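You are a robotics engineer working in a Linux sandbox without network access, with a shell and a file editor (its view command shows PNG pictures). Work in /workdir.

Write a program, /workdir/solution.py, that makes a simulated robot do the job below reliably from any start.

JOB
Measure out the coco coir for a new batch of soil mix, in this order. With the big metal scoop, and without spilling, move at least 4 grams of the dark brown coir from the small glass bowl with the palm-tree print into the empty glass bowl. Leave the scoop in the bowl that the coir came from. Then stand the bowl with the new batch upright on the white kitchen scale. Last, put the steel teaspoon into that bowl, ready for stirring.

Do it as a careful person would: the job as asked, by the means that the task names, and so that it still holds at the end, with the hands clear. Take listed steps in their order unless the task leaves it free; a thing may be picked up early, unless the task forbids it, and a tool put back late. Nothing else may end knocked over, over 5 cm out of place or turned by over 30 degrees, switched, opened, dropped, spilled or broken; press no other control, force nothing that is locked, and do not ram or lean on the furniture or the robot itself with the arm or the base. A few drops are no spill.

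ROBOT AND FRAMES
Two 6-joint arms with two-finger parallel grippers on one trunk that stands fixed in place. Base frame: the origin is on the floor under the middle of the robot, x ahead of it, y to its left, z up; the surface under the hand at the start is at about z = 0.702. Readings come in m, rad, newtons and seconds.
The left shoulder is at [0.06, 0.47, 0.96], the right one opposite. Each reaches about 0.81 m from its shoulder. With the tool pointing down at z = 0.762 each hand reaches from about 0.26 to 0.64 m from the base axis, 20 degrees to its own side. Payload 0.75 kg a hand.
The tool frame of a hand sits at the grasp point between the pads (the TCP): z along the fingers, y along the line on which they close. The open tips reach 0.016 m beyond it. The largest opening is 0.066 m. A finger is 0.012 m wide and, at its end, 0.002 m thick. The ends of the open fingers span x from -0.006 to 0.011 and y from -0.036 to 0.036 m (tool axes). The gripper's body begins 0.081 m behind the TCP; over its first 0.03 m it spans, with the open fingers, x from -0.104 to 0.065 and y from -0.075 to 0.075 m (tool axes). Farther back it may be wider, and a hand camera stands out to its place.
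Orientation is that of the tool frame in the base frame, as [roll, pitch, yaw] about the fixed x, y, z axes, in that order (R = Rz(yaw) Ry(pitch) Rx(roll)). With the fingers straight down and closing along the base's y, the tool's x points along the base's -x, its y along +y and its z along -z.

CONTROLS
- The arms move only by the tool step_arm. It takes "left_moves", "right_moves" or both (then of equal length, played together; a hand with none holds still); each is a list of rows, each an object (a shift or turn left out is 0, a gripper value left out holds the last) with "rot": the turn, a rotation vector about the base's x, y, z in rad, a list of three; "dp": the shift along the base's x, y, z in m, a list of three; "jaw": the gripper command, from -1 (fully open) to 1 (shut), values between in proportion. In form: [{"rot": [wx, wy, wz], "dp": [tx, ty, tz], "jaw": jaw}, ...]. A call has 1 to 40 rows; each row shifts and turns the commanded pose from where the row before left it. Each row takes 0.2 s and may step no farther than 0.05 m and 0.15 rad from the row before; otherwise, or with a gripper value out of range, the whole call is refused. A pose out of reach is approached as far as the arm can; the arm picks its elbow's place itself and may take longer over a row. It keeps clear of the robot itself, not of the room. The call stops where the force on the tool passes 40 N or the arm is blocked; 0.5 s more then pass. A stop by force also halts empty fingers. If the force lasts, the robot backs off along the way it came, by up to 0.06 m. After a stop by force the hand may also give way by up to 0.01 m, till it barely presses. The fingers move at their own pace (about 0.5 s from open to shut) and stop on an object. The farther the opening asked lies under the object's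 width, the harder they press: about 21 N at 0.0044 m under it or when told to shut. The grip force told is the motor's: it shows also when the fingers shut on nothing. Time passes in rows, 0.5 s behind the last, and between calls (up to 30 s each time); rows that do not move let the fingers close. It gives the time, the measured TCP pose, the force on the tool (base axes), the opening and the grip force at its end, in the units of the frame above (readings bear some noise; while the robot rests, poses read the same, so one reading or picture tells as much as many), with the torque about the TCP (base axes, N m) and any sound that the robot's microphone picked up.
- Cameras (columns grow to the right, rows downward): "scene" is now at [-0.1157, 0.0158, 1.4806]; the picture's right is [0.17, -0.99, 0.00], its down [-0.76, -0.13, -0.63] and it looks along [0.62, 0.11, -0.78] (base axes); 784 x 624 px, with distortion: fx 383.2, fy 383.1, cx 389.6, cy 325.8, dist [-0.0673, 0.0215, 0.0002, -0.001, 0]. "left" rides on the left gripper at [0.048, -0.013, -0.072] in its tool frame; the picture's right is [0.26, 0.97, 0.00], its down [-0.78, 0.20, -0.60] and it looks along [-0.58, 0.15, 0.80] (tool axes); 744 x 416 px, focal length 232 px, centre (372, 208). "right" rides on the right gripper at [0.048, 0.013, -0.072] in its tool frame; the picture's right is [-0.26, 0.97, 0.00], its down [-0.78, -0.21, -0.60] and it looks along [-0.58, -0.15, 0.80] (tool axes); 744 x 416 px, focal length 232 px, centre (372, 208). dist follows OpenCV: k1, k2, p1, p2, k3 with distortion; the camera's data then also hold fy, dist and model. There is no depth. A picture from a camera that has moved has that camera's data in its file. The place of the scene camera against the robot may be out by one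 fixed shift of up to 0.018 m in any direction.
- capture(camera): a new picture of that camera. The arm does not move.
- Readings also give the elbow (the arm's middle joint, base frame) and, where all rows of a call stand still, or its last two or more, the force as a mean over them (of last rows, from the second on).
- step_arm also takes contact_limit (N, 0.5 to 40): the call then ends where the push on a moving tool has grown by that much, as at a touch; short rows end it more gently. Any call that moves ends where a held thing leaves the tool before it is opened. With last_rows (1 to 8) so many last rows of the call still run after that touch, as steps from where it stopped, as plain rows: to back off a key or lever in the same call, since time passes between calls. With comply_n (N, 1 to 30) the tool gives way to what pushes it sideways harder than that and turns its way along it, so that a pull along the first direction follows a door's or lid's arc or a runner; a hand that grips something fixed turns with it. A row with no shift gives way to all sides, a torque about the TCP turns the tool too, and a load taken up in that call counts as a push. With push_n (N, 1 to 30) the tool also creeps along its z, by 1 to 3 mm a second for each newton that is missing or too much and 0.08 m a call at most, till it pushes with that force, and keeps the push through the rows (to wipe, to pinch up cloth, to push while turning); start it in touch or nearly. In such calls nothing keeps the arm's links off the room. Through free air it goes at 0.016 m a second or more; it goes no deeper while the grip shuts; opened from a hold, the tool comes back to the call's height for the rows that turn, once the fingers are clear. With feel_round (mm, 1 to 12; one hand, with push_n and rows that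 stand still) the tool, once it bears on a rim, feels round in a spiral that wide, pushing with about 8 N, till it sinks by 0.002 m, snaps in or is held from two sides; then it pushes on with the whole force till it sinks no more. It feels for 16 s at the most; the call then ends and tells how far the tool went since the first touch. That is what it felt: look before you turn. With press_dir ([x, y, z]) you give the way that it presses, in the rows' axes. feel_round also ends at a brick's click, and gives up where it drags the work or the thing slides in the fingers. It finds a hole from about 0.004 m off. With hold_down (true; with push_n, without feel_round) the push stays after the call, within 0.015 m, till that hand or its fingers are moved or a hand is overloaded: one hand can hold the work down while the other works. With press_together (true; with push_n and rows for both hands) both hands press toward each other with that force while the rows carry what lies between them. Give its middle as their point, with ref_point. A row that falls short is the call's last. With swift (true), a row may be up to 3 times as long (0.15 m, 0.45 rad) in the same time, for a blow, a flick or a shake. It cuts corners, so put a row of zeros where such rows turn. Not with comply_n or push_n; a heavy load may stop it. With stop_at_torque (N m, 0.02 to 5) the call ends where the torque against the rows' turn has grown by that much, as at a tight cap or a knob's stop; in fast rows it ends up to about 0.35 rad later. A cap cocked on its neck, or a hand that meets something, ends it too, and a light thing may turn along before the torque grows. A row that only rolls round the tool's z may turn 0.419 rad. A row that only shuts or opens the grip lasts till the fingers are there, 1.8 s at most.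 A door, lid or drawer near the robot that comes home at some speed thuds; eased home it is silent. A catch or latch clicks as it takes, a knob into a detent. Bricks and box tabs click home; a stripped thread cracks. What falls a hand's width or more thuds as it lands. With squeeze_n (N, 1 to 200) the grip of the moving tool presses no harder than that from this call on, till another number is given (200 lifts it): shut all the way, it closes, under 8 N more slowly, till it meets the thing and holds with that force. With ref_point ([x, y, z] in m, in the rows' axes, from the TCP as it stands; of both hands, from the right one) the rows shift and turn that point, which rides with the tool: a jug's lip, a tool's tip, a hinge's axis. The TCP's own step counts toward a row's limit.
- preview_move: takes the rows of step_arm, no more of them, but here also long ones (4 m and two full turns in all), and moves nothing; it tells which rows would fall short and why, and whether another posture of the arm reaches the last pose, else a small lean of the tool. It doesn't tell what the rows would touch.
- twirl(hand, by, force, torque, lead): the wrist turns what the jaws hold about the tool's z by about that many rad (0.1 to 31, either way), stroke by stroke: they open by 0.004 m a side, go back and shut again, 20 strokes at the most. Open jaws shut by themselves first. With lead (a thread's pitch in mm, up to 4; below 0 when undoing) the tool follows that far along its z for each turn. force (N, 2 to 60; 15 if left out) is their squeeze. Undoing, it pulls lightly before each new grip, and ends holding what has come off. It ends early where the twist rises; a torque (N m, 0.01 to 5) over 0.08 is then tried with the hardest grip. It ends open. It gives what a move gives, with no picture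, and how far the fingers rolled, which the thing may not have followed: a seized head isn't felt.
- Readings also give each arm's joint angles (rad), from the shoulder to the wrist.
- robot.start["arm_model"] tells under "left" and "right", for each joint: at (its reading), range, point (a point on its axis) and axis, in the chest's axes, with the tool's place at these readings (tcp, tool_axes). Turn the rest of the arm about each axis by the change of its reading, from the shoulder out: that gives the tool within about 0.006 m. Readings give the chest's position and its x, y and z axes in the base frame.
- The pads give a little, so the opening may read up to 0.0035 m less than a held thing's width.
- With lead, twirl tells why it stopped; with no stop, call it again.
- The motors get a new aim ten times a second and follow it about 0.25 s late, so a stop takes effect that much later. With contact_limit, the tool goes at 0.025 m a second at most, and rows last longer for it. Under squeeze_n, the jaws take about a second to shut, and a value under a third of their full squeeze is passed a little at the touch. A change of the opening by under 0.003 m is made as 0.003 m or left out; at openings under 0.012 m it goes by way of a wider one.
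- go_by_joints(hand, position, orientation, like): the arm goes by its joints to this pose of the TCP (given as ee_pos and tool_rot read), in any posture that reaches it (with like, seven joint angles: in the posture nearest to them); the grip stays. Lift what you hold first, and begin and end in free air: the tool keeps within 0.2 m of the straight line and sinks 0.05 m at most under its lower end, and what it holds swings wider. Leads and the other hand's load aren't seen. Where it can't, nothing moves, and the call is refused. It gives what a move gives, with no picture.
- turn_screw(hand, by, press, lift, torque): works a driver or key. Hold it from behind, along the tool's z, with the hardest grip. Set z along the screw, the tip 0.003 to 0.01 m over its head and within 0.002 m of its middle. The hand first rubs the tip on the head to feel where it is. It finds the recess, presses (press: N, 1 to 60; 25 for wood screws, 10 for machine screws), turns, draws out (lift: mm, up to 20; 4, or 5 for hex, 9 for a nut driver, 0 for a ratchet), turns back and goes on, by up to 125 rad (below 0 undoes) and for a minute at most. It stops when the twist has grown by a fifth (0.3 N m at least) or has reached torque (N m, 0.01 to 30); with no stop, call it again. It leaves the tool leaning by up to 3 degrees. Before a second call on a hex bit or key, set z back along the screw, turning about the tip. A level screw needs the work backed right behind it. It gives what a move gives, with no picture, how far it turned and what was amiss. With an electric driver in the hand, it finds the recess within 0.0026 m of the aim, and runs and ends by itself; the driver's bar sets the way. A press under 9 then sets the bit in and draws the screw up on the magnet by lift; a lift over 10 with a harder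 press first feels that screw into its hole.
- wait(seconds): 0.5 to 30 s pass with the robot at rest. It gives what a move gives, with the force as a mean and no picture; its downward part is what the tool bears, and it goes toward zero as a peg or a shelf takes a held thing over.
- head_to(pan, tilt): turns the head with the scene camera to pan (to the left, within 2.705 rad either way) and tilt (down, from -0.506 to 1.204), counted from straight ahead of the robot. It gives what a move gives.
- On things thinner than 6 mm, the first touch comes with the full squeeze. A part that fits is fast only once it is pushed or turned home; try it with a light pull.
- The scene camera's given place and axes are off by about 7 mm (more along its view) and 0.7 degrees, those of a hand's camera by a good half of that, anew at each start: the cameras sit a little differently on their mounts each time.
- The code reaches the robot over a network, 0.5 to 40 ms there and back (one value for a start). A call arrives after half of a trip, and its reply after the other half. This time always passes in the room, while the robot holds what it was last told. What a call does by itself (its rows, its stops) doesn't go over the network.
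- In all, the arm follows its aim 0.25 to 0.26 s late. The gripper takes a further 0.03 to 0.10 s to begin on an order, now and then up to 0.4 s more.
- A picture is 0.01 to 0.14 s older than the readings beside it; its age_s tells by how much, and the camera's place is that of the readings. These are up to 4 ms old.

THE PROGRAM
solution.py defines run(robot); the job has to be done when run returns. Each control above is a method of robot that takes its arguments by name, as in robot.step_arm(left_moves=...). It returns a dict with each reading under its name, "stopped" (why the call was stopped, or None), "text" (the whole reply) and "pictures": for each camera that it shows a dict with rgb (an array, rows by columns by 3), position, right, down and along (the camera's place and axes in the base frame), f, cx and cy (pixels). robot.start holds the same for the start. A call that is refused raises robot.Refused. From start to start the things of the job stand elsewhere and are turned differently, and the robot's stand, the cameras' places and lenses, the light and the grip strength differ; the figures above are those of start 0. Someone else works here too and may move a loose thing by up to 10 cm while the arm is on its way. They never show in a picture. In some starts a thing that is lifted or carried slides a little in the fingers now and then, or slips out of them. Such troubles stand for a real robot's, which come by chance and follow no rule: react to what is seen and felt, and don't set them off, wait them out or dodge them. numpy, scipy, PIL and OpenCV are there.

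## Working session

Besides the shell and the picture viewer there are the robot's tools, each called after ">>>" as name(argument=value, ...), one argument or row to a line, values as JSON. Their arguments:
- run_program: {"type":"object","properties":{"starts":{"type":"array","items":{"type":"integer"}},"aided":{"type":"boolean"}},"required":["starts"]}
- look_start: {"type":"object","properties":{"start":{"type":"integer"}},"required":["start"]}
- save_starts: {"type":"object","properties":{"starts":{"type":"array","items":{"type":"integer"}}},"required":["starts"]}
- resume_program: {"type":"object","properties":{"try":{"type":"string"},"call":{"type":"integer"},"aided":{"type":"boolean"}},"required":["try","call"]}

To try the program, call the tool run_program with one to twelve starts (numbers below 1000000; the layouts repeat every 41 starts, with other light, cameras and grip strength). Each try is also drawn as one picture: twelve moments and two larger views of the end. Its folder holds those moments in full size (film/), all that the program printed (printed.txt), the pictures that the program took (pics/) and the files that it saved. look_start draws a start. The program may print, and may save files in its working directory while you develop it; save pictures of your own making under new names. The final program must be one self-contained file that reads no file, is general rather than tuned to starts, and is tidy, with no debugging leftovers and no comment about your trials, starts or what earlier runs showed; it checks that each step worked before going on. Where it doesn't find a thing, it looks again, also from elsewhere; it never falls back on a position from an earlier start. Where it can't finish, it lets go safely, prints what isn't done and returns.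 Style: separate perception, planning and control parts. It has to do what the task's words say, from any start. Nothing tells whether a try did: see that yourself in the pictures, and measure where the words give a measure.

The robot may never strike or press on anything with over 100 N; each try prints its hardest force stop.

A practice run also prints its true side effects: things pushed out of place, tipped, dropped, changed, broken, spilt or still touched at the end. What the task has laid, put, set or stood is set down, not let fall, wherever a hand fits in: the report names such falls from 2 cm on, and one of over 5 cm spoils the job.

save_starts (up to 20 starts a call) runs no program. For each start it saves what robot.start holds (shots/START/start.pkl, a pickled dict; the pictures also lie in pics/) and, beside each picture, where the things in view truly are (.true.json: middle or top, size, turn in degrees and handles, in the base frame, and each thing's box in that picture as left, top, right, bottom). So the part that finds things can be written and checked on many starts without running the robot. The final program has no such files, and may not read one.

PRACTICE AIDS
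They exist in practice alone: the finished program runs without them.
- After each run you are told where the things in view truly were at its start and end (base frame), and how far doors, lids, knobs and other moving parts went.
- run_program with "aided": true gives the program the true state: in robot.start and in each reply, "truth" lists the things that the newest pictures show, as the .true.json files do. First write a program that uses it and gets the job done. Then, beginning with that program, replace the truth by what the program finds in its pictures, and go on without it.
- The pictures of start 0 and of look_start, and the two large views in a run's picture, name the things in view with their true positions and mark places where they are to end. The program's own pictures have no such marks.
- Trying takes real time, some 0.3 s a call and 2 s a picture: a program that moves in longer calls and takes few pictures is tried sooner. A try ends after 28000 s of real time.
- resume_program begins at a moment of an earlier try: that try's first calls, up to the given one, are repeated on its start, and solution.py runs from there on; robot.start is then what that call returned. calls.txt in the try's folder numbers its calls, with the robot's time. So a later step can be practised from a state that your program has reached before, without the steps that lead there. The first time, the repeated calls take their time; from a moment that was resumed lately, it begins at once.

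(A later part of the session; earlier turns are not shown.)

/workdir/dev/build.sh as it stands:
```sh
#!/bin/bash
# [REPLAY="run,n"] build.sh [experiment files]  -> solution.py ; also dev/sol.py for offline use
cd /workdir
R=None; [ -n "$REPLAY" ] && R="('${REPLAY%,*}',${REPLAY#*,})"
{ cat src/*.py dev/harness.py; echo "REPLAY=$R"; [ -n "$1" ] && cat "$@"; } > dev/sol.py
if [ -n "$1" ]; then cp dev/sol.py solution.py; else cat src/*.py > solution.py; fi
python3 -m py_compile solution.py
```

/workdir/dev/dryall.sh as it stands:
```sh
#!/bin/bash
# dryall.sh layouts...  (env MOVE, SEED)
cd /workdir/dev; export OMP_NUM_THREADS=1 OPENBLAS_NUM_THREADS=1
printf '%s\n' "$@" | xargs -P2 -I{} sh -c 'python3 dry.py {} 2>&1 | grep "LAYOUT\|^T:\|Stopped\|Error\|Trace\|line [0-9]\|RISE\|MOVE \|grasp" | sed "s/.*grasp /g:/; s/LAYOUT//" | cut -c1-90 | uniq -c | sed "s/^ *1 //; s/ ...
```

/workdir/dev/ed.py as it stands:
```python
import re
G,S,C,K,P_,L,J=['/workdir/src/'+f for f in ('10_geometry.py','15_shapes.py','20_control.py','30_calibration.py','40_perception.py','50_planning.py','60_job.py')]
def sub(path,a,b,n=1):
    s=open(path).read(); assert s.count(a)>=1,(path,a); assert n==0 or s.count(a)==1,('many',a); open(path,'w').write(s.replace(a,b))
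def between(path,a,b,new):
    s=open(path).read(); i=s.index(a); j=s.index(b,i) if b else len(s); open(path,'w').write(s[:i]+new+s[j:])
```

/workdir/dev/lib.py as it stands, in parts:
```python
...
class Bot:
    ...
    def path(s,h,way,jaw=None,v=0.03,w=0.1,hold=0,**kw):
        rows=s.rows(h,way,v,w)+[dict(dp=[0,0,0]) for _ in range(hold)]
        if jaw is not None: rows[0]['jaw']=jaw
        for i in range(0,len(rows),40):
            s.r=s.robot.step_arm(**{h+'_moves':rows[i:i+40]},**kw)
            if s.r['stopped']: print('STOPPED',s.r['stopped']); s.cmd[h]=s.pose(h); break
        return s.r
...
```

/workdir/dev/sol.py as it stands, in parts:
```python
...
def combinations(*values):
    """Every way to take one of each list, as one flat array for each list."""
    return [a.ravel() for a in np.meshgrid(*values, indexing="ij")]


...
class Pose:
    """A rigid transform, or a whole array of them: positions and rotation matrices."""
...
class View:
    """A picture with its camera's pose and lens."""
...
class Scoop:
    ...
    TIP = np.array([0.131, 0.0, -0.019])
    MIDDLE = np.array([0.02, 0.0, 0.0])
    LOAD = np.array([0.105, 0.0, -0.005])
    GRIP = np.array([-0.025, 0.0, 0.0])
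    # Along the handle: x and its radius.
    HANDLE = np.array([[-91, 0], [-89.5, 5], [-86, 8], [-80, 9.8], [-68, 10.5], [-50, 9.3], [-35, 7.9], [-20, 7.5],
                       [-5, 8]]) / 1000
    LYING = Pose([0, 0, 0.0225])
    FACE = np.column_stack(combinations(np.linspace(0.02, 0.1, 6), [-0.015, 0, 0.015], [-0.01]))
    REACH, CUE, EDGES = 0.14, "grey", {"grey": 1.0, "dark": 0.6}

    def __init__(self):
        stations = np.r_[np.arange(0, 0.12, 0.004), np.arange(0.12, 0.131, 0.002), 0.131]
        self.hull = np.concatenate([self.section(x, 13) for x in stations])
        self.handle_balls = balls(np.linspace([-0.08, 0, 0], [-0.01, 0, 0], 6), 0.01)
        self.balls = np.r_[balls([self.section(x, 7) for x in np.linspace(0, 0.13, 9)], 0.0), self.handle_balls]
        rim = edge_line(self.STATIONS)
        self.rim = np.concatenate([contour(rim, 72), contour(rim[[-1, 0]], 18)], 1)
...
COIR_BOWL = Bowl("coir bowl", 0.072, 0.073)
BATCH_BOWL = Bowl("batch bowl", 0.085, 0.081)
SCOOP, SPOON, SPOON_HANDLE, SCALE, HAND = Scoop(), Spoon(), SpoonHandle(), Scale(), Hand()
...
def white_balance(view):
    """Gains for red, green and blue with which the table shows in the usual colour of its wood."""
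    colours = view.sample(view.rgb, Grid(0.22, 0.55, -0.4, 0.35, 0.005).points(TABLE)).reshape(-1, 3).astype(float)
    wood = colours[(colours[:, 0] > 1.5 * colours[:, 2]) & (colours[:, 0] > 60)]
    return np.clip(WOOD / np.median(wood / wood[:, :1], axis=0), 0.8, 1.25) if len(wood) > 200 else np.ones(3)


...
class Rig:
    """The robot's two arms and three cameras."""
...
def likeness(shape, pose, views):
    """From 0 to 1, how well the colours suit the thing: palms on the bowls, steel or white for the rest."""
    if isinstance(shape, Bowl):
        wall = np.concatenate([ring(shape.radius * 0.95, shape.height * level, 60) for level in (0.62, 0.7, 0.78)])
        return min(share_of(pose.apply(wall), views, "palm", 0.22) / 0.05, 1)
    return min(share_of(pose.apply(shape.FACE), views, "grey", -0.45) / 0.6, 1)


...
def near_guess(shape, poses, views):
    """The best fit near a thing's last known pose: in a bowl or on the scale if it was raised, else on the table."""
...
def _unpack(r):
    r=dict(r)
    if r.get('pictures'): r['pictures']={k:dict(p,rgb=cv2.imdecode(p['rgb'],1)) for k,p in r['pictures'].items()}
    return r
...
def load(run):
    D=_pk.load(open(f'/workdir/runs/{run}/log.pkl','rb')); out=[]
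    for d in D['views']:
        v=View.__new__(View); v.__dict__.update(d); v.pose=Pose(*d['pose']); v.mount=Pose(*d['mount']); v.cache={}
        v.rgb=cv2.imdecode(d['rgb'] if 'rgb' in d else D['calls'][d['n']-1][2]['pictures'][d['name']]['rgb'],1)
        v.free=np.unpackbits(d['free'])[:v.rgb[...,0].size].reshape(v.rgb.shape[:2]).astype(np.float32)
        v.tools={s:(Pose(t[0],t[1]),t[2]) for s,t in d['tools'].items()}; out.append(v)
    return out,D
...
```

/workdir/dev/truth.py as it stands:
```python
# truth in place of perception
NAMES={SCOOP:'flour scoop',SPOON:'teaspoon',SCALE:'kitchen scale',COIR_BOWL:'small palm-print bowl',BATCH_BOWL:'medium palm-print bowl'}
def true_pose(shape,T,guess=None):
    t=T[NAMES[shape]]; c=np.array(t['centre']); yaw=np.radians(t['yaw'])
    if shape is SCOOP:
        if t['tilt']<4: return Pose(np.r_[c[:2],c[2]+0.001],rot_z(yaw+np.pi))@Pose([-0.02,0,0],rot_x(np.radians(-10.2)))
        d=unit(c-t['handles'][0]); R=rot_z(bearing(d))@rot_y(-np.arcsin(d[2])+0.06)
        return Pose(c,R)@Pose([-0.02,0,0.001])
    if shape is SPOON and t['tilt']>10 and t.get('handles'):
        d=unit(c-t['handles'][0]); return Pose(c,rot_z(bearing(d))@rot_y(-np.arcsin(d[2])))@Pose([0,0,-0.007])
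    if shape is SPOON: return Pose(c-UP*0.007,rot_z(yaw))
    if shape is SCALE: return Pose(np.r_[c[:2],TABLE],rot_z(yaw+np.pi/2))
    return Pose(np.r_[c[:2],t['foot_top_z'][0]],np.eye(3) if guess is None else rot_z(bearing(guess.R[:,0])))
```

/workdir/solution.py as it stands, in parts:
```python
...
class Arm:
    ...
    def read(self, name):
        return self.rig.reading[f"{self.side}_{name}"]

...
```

>>> run_program(
  starts=[18,19,21,6],
  aided=true,
)

```text
start 18: the program ran to its end; ended at 306 s after 157 calls; force stops 0; side effects: scoop is still touched; picture: runs/050_start18/film.png
truly, at the start (base frame, m): flour scoop middle [0.245, -0.155, 0.723], turned 17.0 degrees; small palm-print bowl middle [0.46, -0.07, 0.738], turned -90.0 degrees; medium palm-print bowl middle [0.37, 0.1, 0.742], turned -90.0 degrees; kitchen scale pan top [0.338, 0.29, 0.72], turned -90.0 degrees; teaspoon middle [0.583, 0.159, 0.709], turned 27.0 degrees; small nursery pot middle [0.495, -0.27, 0.744], turned -90.0 degrees; kitchen scale tare button middle [0.234, 0.235, 0.721], slid to -0.0 (shut 0.0, open 0.002); kitchen scale middle [0.32, 0.29, 0.711], turned -90.0 degrees; potted climbing plant middle [0.69, -0.22, 0.815], turned -90.0 degrees
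truly, at the end (base frame, m): flour scoop middle [0.302, -0.122, 0.844], turned -101.0 degrees; small palm-print bowl middle [0.46, -0.07, 0.738], turned -90.0 degrees; medium palm-print bowl middle [0.37, 0.1, 0.742], turned -90.0 degrees; kitchen scale pan top [0.338, 0.29, 0.72], turned -90.0 degrees; teaspoon middle [0.583, 0.159, 0.709], turned 27.0 degrees; small nursery pot middle [0.495, -0.27, 0.744], turned -90.0 degrees; potted climbing plant middle [0.69, -0.22, 0.815], turned -90.0 degrees; plain glass tumbler middle [0.515, 0.475, 0.745], turned -20.0 degrees; kitchen scale tare button middle [0.234, 0.235, 0.721], slid to -0.0 (shut 0.0, open 0.002); kitchen scale middle [0.32, 0.29, 0.711], turned -90.0 degrees; wooden spoon middle [0.25, -0.55, 0.71], turned -90.0 degrees
truly, parts that move: kitchen scale tare button slides from 0 (shut) to 2 (open) mm: -0 at the start, -0 to -0 on the way, -0 at the end
T: 74 the scoop isn't where it was
Setback: the scoop isn't where it was.
T: 94 the scoop isn't where it was
Setback: the scoop isn't where it was.
T: 114 the scoop isn't where it was
Setback: the scoop isn't where it was.
held by the neck

start 19: the program ran to its end; ended at 324 s after 175 calls; force stops 0; side effects: scoop is still touched; picture: runs/050_start19/film.png
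truly, at the start (base frame, m): flour scoop middle [0.237, -0.232, 0.723], turned 45.0 degrees; small palm-print bowl middle [0.46, -0.17, 0.738], turned -90.0 degrees; medium palm-print bowl middle [0.37, 0.0, 0.742], turned -90.0 degrees; kitchen scale pan top [0.338, 0.19, 0.72], turned -90.0 degrees; teaspoon middle [0.566, 0.044, 0.709], turned 120.0 degrees; kitchen scale tare button middle [0.234, 0.135, 0.721], slid to -0.0 (shut 0.0, open 0.002); kitchen scale middle [0.32, 0.19, 0.711], turned -90.0 degrees; small nursery pot middle [0.495, -0.37, 0.744], turned -90.0 degrees; small flamingo bowl middle [0.61, 0.245, 0.738], turned -35.0 degrees; plain glass tumbler middle [0.515, 0.375, 0.745], turned -20.0 degrees; potted climbing plant middle [0.69, -0.32, 0.815], turned -90.0 degrees
truly, at the end (base frame, m): flour scoop middle [0.284, -0.243, 0.844], turned -60.0 degrees; small palm-print bowl middle [0.46, -0.17, 0.738], turned -90.0 degrees; medium palm-print bowl middle [0.37, 0.0, 0.742], turned -90.0 degrees; kitchen scale pan top [0.338, 0.19, 0.72], turned -90.0 degrees; teaspoon middle [0.566, 0.044, 0.709], turned 120.0 degrees; small nursery pot middle [0.495, -0.37, 0.744], turned -90.0 degrees; potted climbing plant middle [0.69, -0.32, 0.815], turned -90.0 degrees; plain glass tumbler middle [0.515, 0.375, 0.745], turned -20.0 degrees; wooden spoon middle [0.25, -0.65, 0.71], turned -90.0 degrees; kitchen scale tare button middle [0.234, 0.135, 0.721], slid to -0.0 (shut 0.0, open 0.002)
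truly, parts that move: kitchen scale tare button slides from 0 (shut) to 2 (open) mm: -0 at the start, -0 to -0 on the way, -0 at the end
T: 74 the scoop isn't where it was
Setback: the scoop isn't where it was.
T: 94 the scoop isn't where it was
Setback: the scoop isn't where it was.
T: 114 the scoop isn't where it was
Setback: the scoop isn't where it was.
T: 134 the scoop isn't where it was
Setback: the scoop isn't where it was.
held by the neck

start 21: the program ran to its end; ended at 194 s after 96 calls; force stops 0; side effects: scoop is still touched; picture: runs/050_start21/film.png
truly, at the start (base frame, m): flour scoop middle [0.25, -0.157, 0.723], turned -4.0 degrees; small palm-print bowl middle [0.46, -0.07, 0.738], turned -90.0 degrees; medium palm-print bowl middle [0.37, 0.1, 0.742], turned -90.0 degrees; kitchen scale pan top [0.338, 0.29, 0.72], turned -90.0 degrees; teaspoon middle [0.581, 0.134, 0.709], turned 22.0 degrees; kitchen scale middle [0.32, 0.29, 0.711], turned -90.0 degrees; kitchen scale tare button middle [0.234, 0.235, 0.721], slid to -0.0 (shut 0.0, open 0.002); small nursery pot middle [0.495, -0.27, 0.744], turned -90.0 degrees; potted climbing plant middle [0.69, -0.22, 0.815], turned -90.0 degrees; small flamingo bowl middle [0.61, 0.345, 0.738], turned -35.0 degrees; plain glass tumbler middle [0.515, 0.475, 0.745], turned -20.0 degrees
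truly, at the end (base frame, m): flour scoop middle [0.297, -0.178, 0.84], turned -57.0 degrees; small palm-print bowl middle [0.46, -0.07, 0.738], turned -90.0 degrees; medium palm-print bowl middle [0.37, 0.1, 0.742], turned -90.0 degrees; kitchen scale pan top [0.338, 0.29, 0.72], turned -90.0 degrees; teaspoon middle [0.581, 0.134, 0.709], turned 22.0 degrees; small nursery pot middle [0.495, -0.27, 0.744], turned -90.0 degrees; potted climbing plant middle [0.69, -0.22, 0.815], turned -90.0 degrees; plain glass tumbler middle [0.515, 0.475, 0.745], turned -20.0 degrees; wooden spoon middle [0.25, -0.55, 0.71], turned -90.0 degrees; kitchen scale middle [0.32, 0.29, 0.711], turned -90.0 degrees
truly, parts that move: kitchen scale tare button slides from 0 (shut) to 2 (open) mm: -0 at the start, -0 to -0 on the way, -0 at the end
held by the neck

start 6: the program ran to its end; ended at 186 s after 95 calls; force stops 0; side effects: scoop is still touched; picture: runs/050_start6/film.png
truly, at the start (base frame, m): flour scoop middle [0.319, -0.161, 0.723], turned 96.0 degrees; small palm-print bowl middle [0.46, -0.12, 0.738], turned -90.0 degrees; medium palm-print bowl middle [0.37, 0.05, 0.742], turned -90.0 degrees; kitchen scale pan top [0.338, 0.24, 0.72], turned -90.0 degrees; teaspoon middle [0.531, 0.095, 0.709], turned -58.0 degrees; kitchen scale middle [0.32, 0.24, 0.711], turned -90.0 degrees; small flamingo bowl middle [0.61, 0.295, 0.738], turned -35.0 degrees; small nursery pot middle [0.495, -0.32, 0.744], turned -90.0 degrees; plain glass tumbler middle [0.515, 0.425, 0.745], turned -20.0 degrees; potted climbing plant middle [0.69, -0.27, 0.815], turned -90.0 degrees
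truly, at the end (base frame, m): flour scoop middle [0.32, -0.241, 0.842], turned 94.0 degrees; small palm-print bowl middle [0.46, -0.12, 0.738], turned -90.0 degrees; medium palm-print bowl middle [0.37, 0.05, 0.742], turned -90.0 degrees; kitchen scale pan top [0.338, 0.24, 0.72], turned -90.0 degrees; teaspoon middle [0.531, 0.095, 0.709], turned -58.0 degrees; small nursery pot middle [0.495, -0.32, 0.744], turned -90.0 degrees; potted climbing plant middle [0.69, -0.27, 0.815], turned -90.0 degrees; plain glass tumbler middle [0.515, 0.425, 0.745], turned -20.0 degrees; kitchen scale tare button middle [0.234, 0.185, 0.721], slid to -0.0 (shut 0.0, open 0.002); wooden spoon middle [0.25, -0.6, 0.71], turned -90.0 degrees; kitchen scale middle [0.32, 0.24, 0.711], turned -90.0 degrees
truly, parts that move: kitchen scale tare button slides from 0 (shut) to 2 (open) mm: -0 at the start, -0 to -0 on the way, -0 at the end
held by the neck
```

```bash
cd /workdir; for s in 18 19; do cut -c1-170 runs/050_start$s/out.txt | sed -n 5,60p; done
```

```text
   #3 find scoop v0-16 [ 268 -146  726] ypr[-163    1  -11] ev 0.54/696 other 0.33/491  8.6s
   #4 find teaspoon v0-16 [585 161 702] ypr[27 -1  0] ev - other 0.28/1065  3.2s
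[54 v17 t92] fill
[54 v17 t92] inspect scoop
   #5 locate scoop v17-19 [ 268 -146  726] ypr[-163    1  -11] ev 0.57/296 other 0.32/180 moved [ 0 -1  0] 0deg 0.7s
[61 v20 t126] take scoop
[61 v20 t126] grasp scoop
   #6 locate scoop v20-21 None ev - other 0.62/101  0.4s
[66 v22 t139] inspect scoop
   #7 locate scoop v22-24 [ 268 -146  726] ypr[-163   -1  -12] ev 0.60/292 other 0.38/189 moved [0 0 1] 2deg 0.7s
   TROUBLE 74 the scoop isn't where it was
[74 v25 t150] fill
[74 v25 t150] inspect scoop
   #8 locate scoop v25-27 [ 268 -147  726] ypr[-162    1  -11] ev 0.56/282 other 0.34/162 moved [0 0 0] 2deg 0.6s
[81 v28 t160] take scoop
[81 v28 t160] grasp scoop
   #9 locate scoop v28-29 None ev - other 0.60/97  0.5s
[86 v30 t173] inspect scoop
   #10 locate scoop v30-32 [ 268 -146  726] ypr[-163    1  -11] ev 0.54/280 other 0.32/159 moved [0 0 0] 0deg 0.6s
   TROUBLE 94 the scoop isn't where it was
[94 v33 t184] fill
[94 v33 t184] inspect scoop
   #11 locate scoop v33-35 [ 268 -146  726] ypr[-163   -1  -12] ev 0.60/291 other 0.36/193 moved [0 0 0] 2deg 0.5s
[101 v36 t195] take scoop
[101 v36 t195] grasp scoop
   #12 locate scoop v36-37 None ev - other 0.62/105  0.5s
[106 v38 t207] inspect scoop
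   #13 locate scoop v38-40 [ 268 -146  726] ypr[-163   -1  -11] ev 0.60/294 other 0.38/190 moved [0 0 0] 1deg 0.6s
   TROUBLE 114 the scoop isn't where it was
[114 v41 t218] fill
[114 v41 t218] inspect scoop
   #14 locate scoop v41-43 [ 268 -147  726] ypr[-163    0  -11] ev 0.55/282 other 0.24/328 moved [0 0 0] 1deg 0.6s
[121 v44 t228] take scoop
[121 v44 t228] grasp scoop
   #15 locate scoop v44-45 [ 269 -147  725] ypr[-163   -1  -10] ev 0.52/135 other 0.30/102 moved [1 0 0] 2deg 0.4s
   -> right open 0.0198 planned [-72  -3   8] ypr[180   0 160] err [-0.165  1.313 -0.358]
[134 v46 t262] release
   MOVED 135 flour scoop [0.304, -0.124, 0.725] -101.0 -> [0.301, -0.124, 0.723] -101.0 tilt 0
[136 v46 t265] fill
[136 v46 t265] inspect scoop
   #16 locate scoop v46-48 [ 301 -145  726] ypr[ 79   0 -11] ev 0.60/323 other 0.24/291 moved [-8  3  0] 12deg 0.6s
[144 v49 t278] take scoop
[144 v49 t278] grasp scoop
   #17 locate scoop v49-50 [ 301 -145  726] ypr[ 79   1 -14] ev 0.58/184 other 0.24/163 moved [1 0 0] 3deg 0.4s
   -> right open 0.0174 planned [-15   0   0] ypr[  -3  -10 -165] err [ 3.768 -0.815  1.412]
peak MB 366 cpu 66
   #3 find scoop v0-16 [ 250 -219  726] ypr[-136    1  -12] ev 0.52/807 other 0.27/619  8.3s
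   #4 find teaspoon v0-16 [567  35 702] ypr[118   0   0] ev - other 0.29/246  3.9s
[54 v17 t90] fill
[54 v17 t90] inspect scoop
   #5 locate scoop v17-19 [ 250 -218  726] ypr[-136    0   -8] ev 0.56/266 other 0.38/164 moved [0 0 1] 3deg 0.6s
[61 v20 t125] take scoop
[61 v20 t125] grasp scoop
   MOVED 63 flour scoop [0.237, -0.232, 0.723] 45.0 -> [0.247, -0.293, 0.723] 39.0 tilt 1
   MOVED 64 flour scoop [0.247, -0.293, 0.723] 39.0 -> [0.248, -0.31, 0.723] 37.0 tilt 20
   MOVED 65 flour scoop [0.248, -0.31, 0.723] 37.0 -> [0.247, -0.309, 0.723] 37.0 tilt 21
   MOVED 66 flour scoop [0.247, -0.309, 0.723] 37.0 -> [0.247, -0.309, 0.723] 37.0 tilt 23
   #6 locate scoop v20-21 None ev - other 0.60/86  0.4s
[66 v22 t139] inspect scoop
   MOVED 67 flour scoop [0.247, -0.309, 0.723] 37.0 -> [0.247, -0.309, 0.723] 37.0 tilt 21
   #7 locate scoop v22-24 [ 260 -297  727] ypr[-145    0   13] ev 0.57/251 other 0.29/262 moved [  8 -76   1] 23deg 0.6s
   TROUBLE 74 the scoop isn't where it was
[74 v25 t150] fill
[74 v25 t150] inspect scoop
   #8 locate scoop v25-27 [ 257 -300  726] ypr[-143    1   10] ev 0.57/280 other 0.32/154 moved [-3 -3  0] 4deg 0.6s
[81 v28 t161] take scoop
[81 v28 t161] grasp scoop
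   #9 locate scoop v28-29 None ev - other 0.61/91  0.4s
[86 v30 t175] inspect scoop
   #10 locate scoop v30-32 [ 258 -300  727] ypr[-143    1   10] ev 0.54/284 other 0.33/149 moved [1 0 0] 0deg 0.5s
   TROUBLE 94 the scoop isn't where it was
[94 v33 t185] fill
[94 v33 t185] inspect scoop
   #11 locate scoop v33-35 [ 261 -297  726] ypr[-144    0   11] ev 0.54/283 other 0.37/178 moved [2 3 0] 2deg 0.5s
[101 v36 t193] take scoop
[101 v36 t193] grasp scoop
   #12 locate scoop v36-37 None ev - other 0.49/109  0.4s
[106 v38 t205] inspect scoop
   #13 locate scoop v38-40 [ 260 -298  726] ypr[-143   -1   11] ev 0.58/297 other 0.37/200 moved [0 0 0] 1deg 0.5s
   TROUBLE 114 the scoop isn't where it was
[114 v41 t216] fill
[114 v41 t216] inspect scoop
   #14 locate scoop v41-43 [ 260 -298  726] ypr[-143    0   11] ev 0.51/290 other 0.32/153 moved [ 0  0 -1] 2deg 0.6s
[121 v44 t224] take scoop
[121 v44 t224] grasp scoop
   #15 locate scoop v44-45 None ev - other 0.57/89  0.4s
[126 v46 t239] inspect scoop
   #16 locate scoop v46-48 [ 260 -299  726] ypr[-143    0   10] ev 0.53/285 other 0.30/154 moved [ 0 -1  0] 1deg 0.5s
   TROUBLE 134 the scoop isn't where it was
[134 v49 t249] fill
[134 v49 t249] inspect scoop
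   #17 locate scoop v49-51 [ 259 -299  726] ypr[-144    0   11] ev 0.54/281 other 0.37/179 moved [-1  0  0] 1deg 0.5s
[141 v52 t258] take scoop
[141 v52 t258] grasp scoop
   #18 locate scoop v52-53 [ 256 -298  727] ypr[-144    0   16] ev 0.50/139 other 0.23/157 moved [-3  0  1] 4deg 0.5s
   -> right open 0.0211 planned [-72   0   8] ypr[180   0 180] err [-0.975 -0.92   0.265]
[153 v54 t287] release
   MOVED 154 flour scoop [0.292, -0.24, 0.724] -59.0 -> [0.289, -0.242, 0.723] -59.0 tilt 0
   MOVED 155 flour scoop [0.289, -0.242, 0.723] -59.0 -> [0.289, -0.242, 0.723] -59.0 tilt 1
[155 v54 t290] fill
[155 v54 t290] inspect scoop
   MOVED 156 flour scoop [0.289, -0.242, 0.723] -59.0 -> [0.289, -0.241, 0.723] -59.0 tilt 0
```

```bash
cd /workdir; sed -n 150,362p src/40_perception.py
```

```text
        x += np.linalg.solve(normal, pull_sum)
    return frame.nudged(x[:6]) @ frame.inv() @ start, np.concatenate(evidence + [[]])


def resting(shape, height, yaws, pitches=(0,), rolls=(0,)):
    """Poses over the origin, turned by these angles (degrees), with the lowest point at that height over the table."""
    yaw, pitch, roll = (np.radians(angle) for angle in combinations(yaws, pitches, rolls))
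    poses = Pose(R=rot_z(yaw) @ rot_y(pitch) @ rot_x(roll))
    return poses.shifted((TABLE + height - poses.apply(shape.hull)[..., 2].min(-1))[:, None] * UP)


def either_way_up(poses):
    """The teaspoon's poses, and the same with it turned over."""
    return Pose.chain(poses, poses @ OVERTURNED)


def face_up(pose):
    """A teaspoon that is turned over or rolled is gripped like one that lies right in its place."""
    pose = pose if pose.R[2, 2] > 0 else pose @ OVERTURNED.inv()
    return pose @ Pose(SPOON.MIDDLE, rot_x(-np.arctan2(*pose.R[2, 1:]))) @ Pose(-SPOON.MIDDLE)


OVERTURNED = resting(SPOON, -TABLE, [0], [4], [180])[0]
# How each thing may lie on the table, and how far a fit may move and turn it from there.
ON_TABLE = {SCOOP: resting(SCOOP, 0, range(0, 360, 4), rolls=(-25, 0, 25)),
            SPOON: either_way_up(resting(SPOON, 0, range(0, 360, 3))),
            SCALE: resting(SCALE, 0, range(0, 180, 2)), COIR_BOWL: resting(COIR_BOWL, 0, [0]),
            BATCH_BOWL: resting(BATCH_BOWL, 0, [0])}
UPRIGHT = [0.02, 0.02, 0.0005, 0.002, 0.002, 1e-6]
SPREAD = {SCOOP: [0.02, 0.02, 0.001, 0.4, 0.02, 0.2], SPOON: [0.02, 0.02, 0.0005, 0.02, 0.005, 0.2],
          SCALE: [0.02, 0.02, 0.0005, 0.002, 0.002, 0.1], COIR_BOWL: UPRIGHT, BATCH_BOWL: UPRIGHT}
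# How a utensil may lean in a bowl: what shows of it, its stances, and how far from the bowl's middle.
LEANING = {SCOOP: (SCOOP, resting(SCOOP, 0.008, range(0, 360, 6), (26, 34, 42), (-25, 0, 25)), 0.09),
           SPOON: (SPOON_HANDLE, resting(SPOON, 0.008, range(0, 360, 5), (24, 32, 40)), 0.04)}
LOOSE = [0.015, 0.015, 0.006, 0.4, 0.15, 0.2]
# How the teaspoon may lie beside the scale or with one end on it.
PROPPED = either_way_up(resting(SPOON, 0, range(0, 360, 4), (-7, 0, 9)))
# The share of an outline that chance edges may cover.
CHANCE = {SCOOP: 0.17, SPOON: 0.15, SPOON_HANDLE: 0.2, SCALE: 0.2, COIR_BOWL: 0.1, BATCH_BOWL: 0.1}
# How much more than that has to show: of glass and of things seen through it, and of a utensil in plain view.
FAINT, PLAIN = 0.09, 0.2
# How far a thing has to reach over the scale's edge to rest on it.
OVERLAP = 0.003


def square(middle, half):
    return np.repeat(middle[:2], 2) + half * np.array([-1, 1, -1, 1])


def share_of(points, views, name, level):
    """The share of the points that have more than that level of a quality, over all views that show them."""
    passed = [view.sample(channel(view, name), points)[view.shows(points)] > level for view in views]
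    return np.concatenate(passed + [[0]]).mean()


def likeness(shape, pose, views):
    """From 0 to 1, how well the colours suit the thing: palms on the bowls, steel or white for the rest."""
    if isinstance(shape, Bowl):
        wall = np.concatenate([ring(shape.radius * 0.95, shape.height * level, 60) for level in (0.62, 0.7, 0.78)])
        return min(share_of(pose.apply(wall), views, "palm", 0.22) / 0.05, 1)
    return min(share_of(pose.apply(shape.FACE), views, "grey", -0.45) / 0.6, 1)


def facing_scale(pose, views):
    """The scale's pose, turned round if its display and key show at the far end."""
    marks = np.zeros(2)
    for k, sign in enumerate((-1, 1)):
        end = pose.apply(np.column_stack(combinations(sign * np.linspace(0.075, 0.095, 4), np.linspace(-0.06, 0.06, 25),
                                                      SCALE.PAN[2:])))
        for view in views:
            darkness = view.sample(channel(view, "dark"), end)[view.shows(end)]
            marks[k] += np.abs(darkness - np.median(darkness)).sum() if len(darkness) > 50 else 0
    return pose if marks[0] >= marks[1] else pose @ Pose(R=rot_z(np.pi))


def best_fit(shape, starts, views, spread, trust, pivot=None, least=FAINT, enough=4):
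    """The best fit from these starts, or None if too small a share or too few points of the outline show.

    Trust tells how likely a pose is (0 to 1).
    """
    def fit(start):
        pose, evidence = refine(shape, start, views, spread, pivot)
        worth = (evidence * trust(pose) - CHANCE[shape]).sum()
        return worth, worth / max(len(evidence), 1), pose

    fits = sorted(map(fit, starts), key=lambda result: -result[0])
    if isinstance(shape, (Scoop, Spoon)) and pivot is None:
        fits += [fit(fits[0][2] @ Pose([along, 0, 0])) for along in (-0.024, -0.012, 0.012, 0.024)]
    worth, excess, pose = max(fits, key=lambda result: result[0])
    return pose if worth > enough and excess > least else None


def vacant(shape, pose, poses):
    """Whether a thing's middle lies beside the bowls and the scale, as it must unless it is being weighed."""
    others = {COIR_BOWL, BATCH_BOWL, SCALE} & set(poses) - {shape}
    if shape is SCALE or shape is BATCH_BOWL and pose.p[2] > TABLE + SCALE.PAN[2] / 2:
        others -= {BATCH_BOWL, SCALE}
    return not any(other.covers(poses[other].inv().apply(pose.apply(shape.MIDDLE))) for other in others)


def propped(pose, scale):
    """The teaspoon's pose, pitched and raised to where it comes to rest on the table and the scale."""
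    across = unit(np.cross(UP, pose.R[:, 0]))
    poses = Pose(pose.p, rot_exp(np.outer(np.radians(np.arange(-20, 21)), across)) @ pose.R)
    points = (scale.inv() @ poses).apply(SPOON.hull)
    ground = SCALE.PAN[2] * (SCALE.beside(points) < -OVERLAP)
    poses = poses.shifted(np.outer((ground - points[..., 2]).max(-1), UP))
    return poses[poses.apply(SPOON.BALANCE)[:, 2].argmin()]


def by_scale(poses, views):
    """Where the views show the teaspoon beside the scale or with one end on it, by its part over the wood; or None."""
    scale, views = poses[SCALE], [copy(view) for view in views]
    for view in views:
        for shape in (SCALE, BATCH_BOWL):
            view.hide(poses[shape].apply(1.03 * shape.hull))
    guesses = either_way_up(poses[SPOON])
    starts = candidates(SPOON, views, square(scale.p, SCALE.REACH + 0.04), PROPPED, 6) + [guesses[0], guesses[1]]

    def trust(fit):
        return likeness(SPOON, fit, views) * (SCALE.beside(scale.inv().apply(fit.p)) > -0.015)

    return best_fit(SPOON, [propped(start, scale) for start in starts], views, [0.02, 0.02, 0.002, 0.02, 0.04, 0.2],
                    trust, least=PLAIN, enough=22)


def find(shape, poses, views):
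    """Where the views show a thing on the table, apart from the things with known poses; or None."""
    starts = candidates(shape, views, WORK_AREA, ON_TABLE[shape], 8)
    pose = best_fit(shape, starts, views, SPREAD[shape],
                    lambda fit: likeness(shape, fit, views) * vacant(shape, fit, poses),
                    least=PLAIN if shape is SCOOP else FAINT)
    if pose and shape is SCALE:
        return facing_scale(pose, views)
    return face_up(pose) if pose and shape is SPOON else pose


def holds_tip(bowl, place, shape, pose):
    """Whether a utensil's working end lies down in a bowl, and its middle on the wall."""
    tip, middle = (place.inv() @ pose).apply([shape.TIP, shape.MIDDLE])
    return np.hypot(*tip[:2]) < 0.9 * bowl.radius and tip[2] < 0.6 * bowl.height and middle[2] > 0.35 * bowl.height


def leaning_in(bowl, place, shape, guess, views):
    """Where the views show a utensil that leans in a bowl, or None."""
    look, stances, reach = LEANING[shape]
    starts = candidates(look, views, square(place.p, reach), stances.shifted(UP * (place.p[2] - TABLE)), 6) + [guess]
    return best_fit(look, starts, views, LOOSE, partial(holds_tip, bowl, place, shape))


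def near_guess(shape, poses, views):
    """The best fit near a thing's last known pose: in a bowl or on the scale if it was raised, else on the table."""
    guess, stances = poses[shape], ON_TABLE[shape]
    raised = guess.apply(shape.MIDDLE)[2] > stances[0].apply(shape.MIDDLE)[2] + 0.01
    if raised and shape in LEANING:
        for bowl in (BATCH_BOWL, COIR_BOWL):
            if np.linalg.norm((guess.apply(shape.TIP) - poses[bowl].p)[:2]) < bowl.radius + 0.02:
                pose = leaning_in(bowl, poses[bowl], shape, guess, views)
                if pose:
                    return pose
    starts = candidates(shape, views, square(guess.p, 0.13), stances, 6)
    if not raised:
        starts += [guess, guess @ OVERTURNED] if shape is SPOON else [guess]
    elif shape is BATCH_BOWL:
        starts += candidates(shape, views, square(poses[SCALE].p, 0.08), stances.shifted(UP * SCALE.PAN[2]), 3)
        starts.append(Pose([*guess.p[:2], TABLE + SCALE.PAN[2]]))
    pose = best_fit(shape, starts, views, SPREAD[shape],
                    lambda fit: vacant(shape, fit, poses) * (isinstance(shape, Bowl) or likeness(shape, fit, views)),
                    least=PLAIN if shape in LEANING else FAINT)
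    if shape is SPOON and (pose is None or SCALE.beside((poses[SCALE].inv() @ pose).apply(SPOON.hull)).min() < 0):
        return by_scale(poses, views) or pose
    return pose


def locate(shape, poses, views):
    """Where the views show a thing at rest near its last known pose, or None."""
    pose = near_guess(shape, poses, views)
    if pose is None or shape is SCOOP:
        return pose
    if shape is SPOON:
        return face_up(pose)
    turn = bearing(poses[shape].R[:, 0]) - bearing(pose.R[:, 0])
    return pose @ Pose(R=rot_z(np.pi * np.round(turn / np.pi) if shape is SCALE else turn))


def in_hand(shape, guess, grip, views):
    """The pose of a held thing, which may have turned between the pads, rolled or slid in them; or None."""
    if shape is SCOOP:
        droop, roll = np.radians(combinations([0, -12, 12, 24, 36, 48, 60], [0, -15, 15]))
        droop, spine = droop * np.sign(grip.R[:, 1] @ guess.R[:, 1]), guess.R[:, 0]
    else:
        (droop, roll), spine = np.radians(combinations([0, -8, 8, -18, 18], [0, -6, 6])), grip.R[:, 0]
    turn = rot_exp(np.outer(droop, grip.R[:, 1])) @ rot_exp(np.outer(roll, spine))
    turns = Pose(grip.p, turn) @ guess.shifted(-grip.p)
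    for slides in ([[0, 0, 0]], [[x, 0, z] for x in (-0.02, 0, 0.02) for z in (-0.012, 0.012)]):
        starts = [turns[k].shifted(grip.R @ slide) for slide in slides for k in range(turns.shape[0])]
        pose = best_fit(shape, starts, views, [0.006, 0.004, 0.004, 0.15, 0.15, 0.1], lambda fit: 1.0, grip.p)
        if pose:
            return pose
    return None


def coir_grams(place, view):
    """The least weight of the dark crumbs on the batch bowl's floor, by the area that they cover."""
    grid = Grid(-0.06, 0.06, -0.06, 0.06, 0.0005)
    floor = place.apply(grid.points(0.009))
    seen = view.shows(floor) & (np.hypot(grid.x, grid.y) < 0.06)
    if seen.mean() < 0.6:
        raise Trouble("the batch bowl's floor is hidden")
    green = np.log(view.sample(cv2.GaussianBlur(view.rgb[..., 1].astype(np.float32), (0, 0), 0.8), floor) + 4)
    dark = ndimage.binary_opening(seen & (green < np.percentile(green[seen], 75) - 0.5), np.ones((5, 5)))
    return dark.sum() * grid.cell**2 * COIR_GRAMS_PER_M2
```

```bash
cd /workdir; python3 - <<'E'
import sys; sys.path.insert(0,'dev')
from ed import *
sub(S,"""    FACE = np.column_stack(combinations(np.linspace(0.02, 0.1, 6), [-0.015, 0, 0.015], [-0.01]))
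""","""    FACE = np.r_[np.column_stack(combinations(np.linspace(0.02, 0.1, 6), [-0.015, 0, 0.015], [-0.01])),
                 np.linspace([-0.08, 0, 0], [-0.05, 0, 0], 3)]
""")
E
dev/build.sh dev/truth.py dev/trace.py; cd dev; cat > y6.py <<'E'
import sys; sys.path.insert(0,'/workdir/dev')
from sol import *
import sol
SH={s.name:s for s in (SCOOP,SPOON,SCALE,COIR_BOWL,BATCH_BOWL)}
for run in sys.argv[1:]:
    V,D=load(run); rig=Rig.__new__(Rig)
    gains={n:white_balance(View(p,n)) for n,p in sol._unpack(D['start'])['pictures'].items()}
    for v in V: v.rgb=cv2.transform(v.rgb,np.diag(gains[v.name]))
    for k,(name,sh,args,ids,r) in enumerate(D['fits']):
        if sh!='scoop' or name=='in_hand': continue
        poses={SH[n]:Pose(*T) for n,T in args[0].items()}; views=[V[i] for i in ids]
        f=sol.near_guess(SCOOP,poses,views) if name=='locate' else None
        if name=='locate': print(run,k,'was',r and np.round(r[0]*1000),'now',f and np.round(f.p*1000),f and round(likeness(SCOOP,f,views),2))
E
export OMP_NUM_THREADS=1 OPENBLAS_NUM_THREADS=1; python3 y6.py 050_start18 050_start19 049_start418
```

```text
050_start18 5 was [ 268. -146.  726.] now [ 268. -146.  726.] 1
050_start18 6 was None now [ 267. -146.  726.] 1
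050_start18 7 was [ 268. -146.  726.] now [ 268. -146.  726.] 1
050_start18 8 was [ 268. -147.  726.] now [ 268. -147.  726.] 1
050_start18 9 was None now [ 268. -145.  726.] 1
050_start18 10 was [ 268. -146.  726.] now [ 268. -146.  726.] 1
050_start18 11 was [ 268. -146.  726.] now [ 268. -146.  726.] 1
050_start18 12 was None now [ 267. -146.  726.] 1
050_start18 13 was [ 268. -146.  726.] now [ 268. -146.  726.] 1
050_start18 14 was [ 268. -147.  726.] now [ 268. -147.  726.] 1
050_start18 15 was [ 269. -147.  725.] now [ 269. -147.  725.] 1
050_start18 16 was [ 301. -145.  726.] now [ 301. -145.  726.] 1
050_start18 17 was [ 301. -145.  726.] now [ 301. -145.  726.] 1
050_start19 5 was [ 250. -218.  726.] now [ 250. -218.  726.] 1
050_start19 6 was None now [ 256. -299.  726.] 1
050_start19 7 was [ 260. -297.  727.] now [ 260. -297.  727.] 1
050_start19 8 was [ 257. -300.  726.] now [ 257. -300.  726.] 1
050_start19 9 was None now [ 259. -297.  726.] 1
050_start19 10 was [ 258. -300.  727.] now [ 258. -300.  727.] 1
050_start19 11 was [ 261. -297.  726.] now [ 261. -297.  726.] 1
050_start19 12 was None now [ 258. -299.  726.] 1
050_start19 13 was [ 260. -298.  726.] now [ 260. -298.  726.] 1
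050_start19 14 was [ 260. -298.  726.] now [ 260. -298.  726.] 1
050_start19 15 was None now [ 260. -297.  726.] 1
050_start19 16 was [ 260. -299.  726.] now [ 260. -299.  726.] 1
050_start19 17 was [ 259. -299.  726.] now [ 259. -299.  726.] 1
050_start19 18 was [ 256. -298.  727.] now [ 256. -298.  727.] 1
050_start19 19 was [ 297. -262.  727.] now [ 297. -262.  727.] 1
050_start19 20 was [ 297. -263.  726.] now [ 297. -263.  726.] 1
049_start418 5 was [ 164. -325.  726.] now [ 164. -325.  726.] 1
049_start418 6 was [ 167. -324.  726.] now [ 167. -324.  726.] 1
049_start418 7 was [ 281. -528.  726.] now [ 281. -528.  726.] 1
049_start418 8 was [ 280. -529.  725.] now [ 280. -529.  725.] 1
049_start418 35 was [ 372. -229.  804.] now [ 372. -229.  804.] 1
```

```bash
cd /workdir; dev/dryall.sh 0 5 18 19 | cut -c1-160; dev/build.sh; rm -rf dev/src_2230; cp -r src dev/src_2230; awk 'length>120' solution.py | head; python3 - <<'E'
import ast,re,collections
s=open('/workdir/solution.py').read(); t=ast.parse(s)
names=set()
for n in ast.walk(t):
    if isinstance(n,(ast.FunctionDef,ast.ClassDef)): names.add(n.name)
    elif isinstance(n,ast.Name) and isinstance(n.ctx,ast.Store): names.add(n.id)
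    elif isinstance(n,ast.Attribute) and isinstance(n.ctx,ast.Store): names.add(n.attr)
    elif isinstance(n,ast.alias): names.add(n.asname or n.name)
c=collections.Counter(re.findall(r'\w+',s)); print('once:',[n for n in names if c[n]==1])
print([w for w in ('open(','pickle','truth','/workdir','TODO') if w in s], len(s.splitlines()))
E
diff -r dev/src_2045 src
```

```text
0|2 g:scoop|RISE [0.   0.   0.11]|g:batch bowl|g:teaspoon|RISE [0.   0.04 0.11]|
5|2 g:scoop|RISE [0.   0.   0.11]|g:batch bowl|g:teaspoon|RISE [0.   0.04 0.11]|
19|g:scoop|RISE [0.06 0.   0.11]|g:batch bowl|2 g:teaspoon|RISE [0.   0.   0.11]|
18|g:scoop|RISE [ 0.09 -0.04  0.11]|g:scoop|RISE [0.   0.   0.11]|g:batch bowl|g:teaspoon|RISE [0.   0.   0.11]|
once: ['__matmul__', '__getitem__']
[] 2091
diff -r dev/src_2045/15_shapes.py src/15_shapes.py
112c112,113
<     FACE = np.column_stack(combinations(np.linspace(0.02, 0.1, 6), [-0.015, 0, 0.015], [-0.01]))
---
>     FACE = np.r_[np.column_stack(combinations(np.linspace(0.02, 0.1, 6), [-0.015, 0, 0.015], [-0.01])),
>                  np.linspace([-0.08, 0, 0], [-0.05, 0, 0], 3)]
diff -r dev/src_2045/50_planning.py src/50_planning.py
133c133
<     A pinch of the pan's wall only serves to move it.
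---
>     A pinch of the pan's wall or of the handle's end only serves to move it.
138,142c138,151
<     x, side, tilt, inward, turn = combinations([0.03, 0.06], [-1, 1], np.radians([-20, 0, 20]),
<                                                np.radians([-5, 10, 25]), [False, True])
<     wall = hold_across(np.c_[x, side * 0.036, 0.014 + 0 * x], tilt, -side * inward, turn)
<     awkward = np.r_[0.5 * np.abs(roll - 0.1), 0.3 + np.abs(tilt) + 1.5 * np.abs(inward - 0.17)]
<     return Pose.chain(neck, wall), awkward, np.zeros(1)
---
>     awkward = [0.5 * np.abs(roll - 0.1)]
>     x, side, lean, inward, flip = combinations([0.03, 0.06, 0.085], [-1, 1], np.radians([-20, 0, 20]),
>                                                np.radians([-5, 10, 25, 37, 49]), [False, True])
>     tips = np.c_[x, side * 0.034, np.interp(x, SCOOP.STATIONS[:, 0], SCOOP.STATIONS[:, 2]) - 0.013]
>     wall = hold_across(tips, lean, -side * inward, flip) @ Pose([0, 0, -0.016])
>     awkward.append(0.3 + np.abs(lean) + 1.5 * np.abs(inward - 0.17) + 0.3 * (x > 0.07))
>     lean, roll, flip = combinations(np.radians([0, 20, 40]), np.radians([-40, -20, 0, 20, 40]), [False, True])
>     end = hold_across([-0.072, 0, 0], lean, roll, flip) @ Pose([0, 0, -0.008])
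>     awkward.append(1.2 + np.abs(roll))
>     return Pose.chain(neck, wall, end), np.concatenate(awkward), np.zeros(1)
> 
> 
> def on_neck(hold):
>     return -0.04 < hold.p[0] < 0
195c204,205
<         cost += 60 * np.maximum(room + radii - self.world.clutter.distance(middles), 0).max(-1)
---
>         beside = self.world.clutter.distance(middles) - radii
>         cost += 60 * np.maximum(room - beside, 0).max(-1) + 150 * np.maximum(-beside.min(-1), 0)
321,322c331,333
<         poses, first = Pose.chain(starts, ends, stops[np.isfinite(cost)]), starts.shape[0]
<         cost = np.r_[np.zeros(first + ends.shape[0]), cost[np.isfinite(cost)]]
---
>         given, first = Pose.chain(starts, ends), starts.shape[0]
>         poses = Pose.chain(given, stops[np.isfinite(cost)])
>         cost = np.r_[np.minimum(self.wielding(given[:, None], hold), 10), cost[np.isfinite(cost)]]
369c380
<         return np.array([self.strokes(holds[k])[1].min() if x < 0 else np.inf for k, x in enumerate(holds.p[:, 0])])
---
>         return np.array([self.strokes(hold)[1].min() if on_neck(hold) else np.inf for hold in holds])
diff -r dev/src_2045/60_job.py src/60_job.py
230c230
<         ahead = np.array([NUDGE * (shape is SCOOP and hold.p[0] < 0), 0, 0])
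---
>         ahead = np.array([NUDGE * (shape is SCOOP and on_neck(hold)), 0, 0])
```

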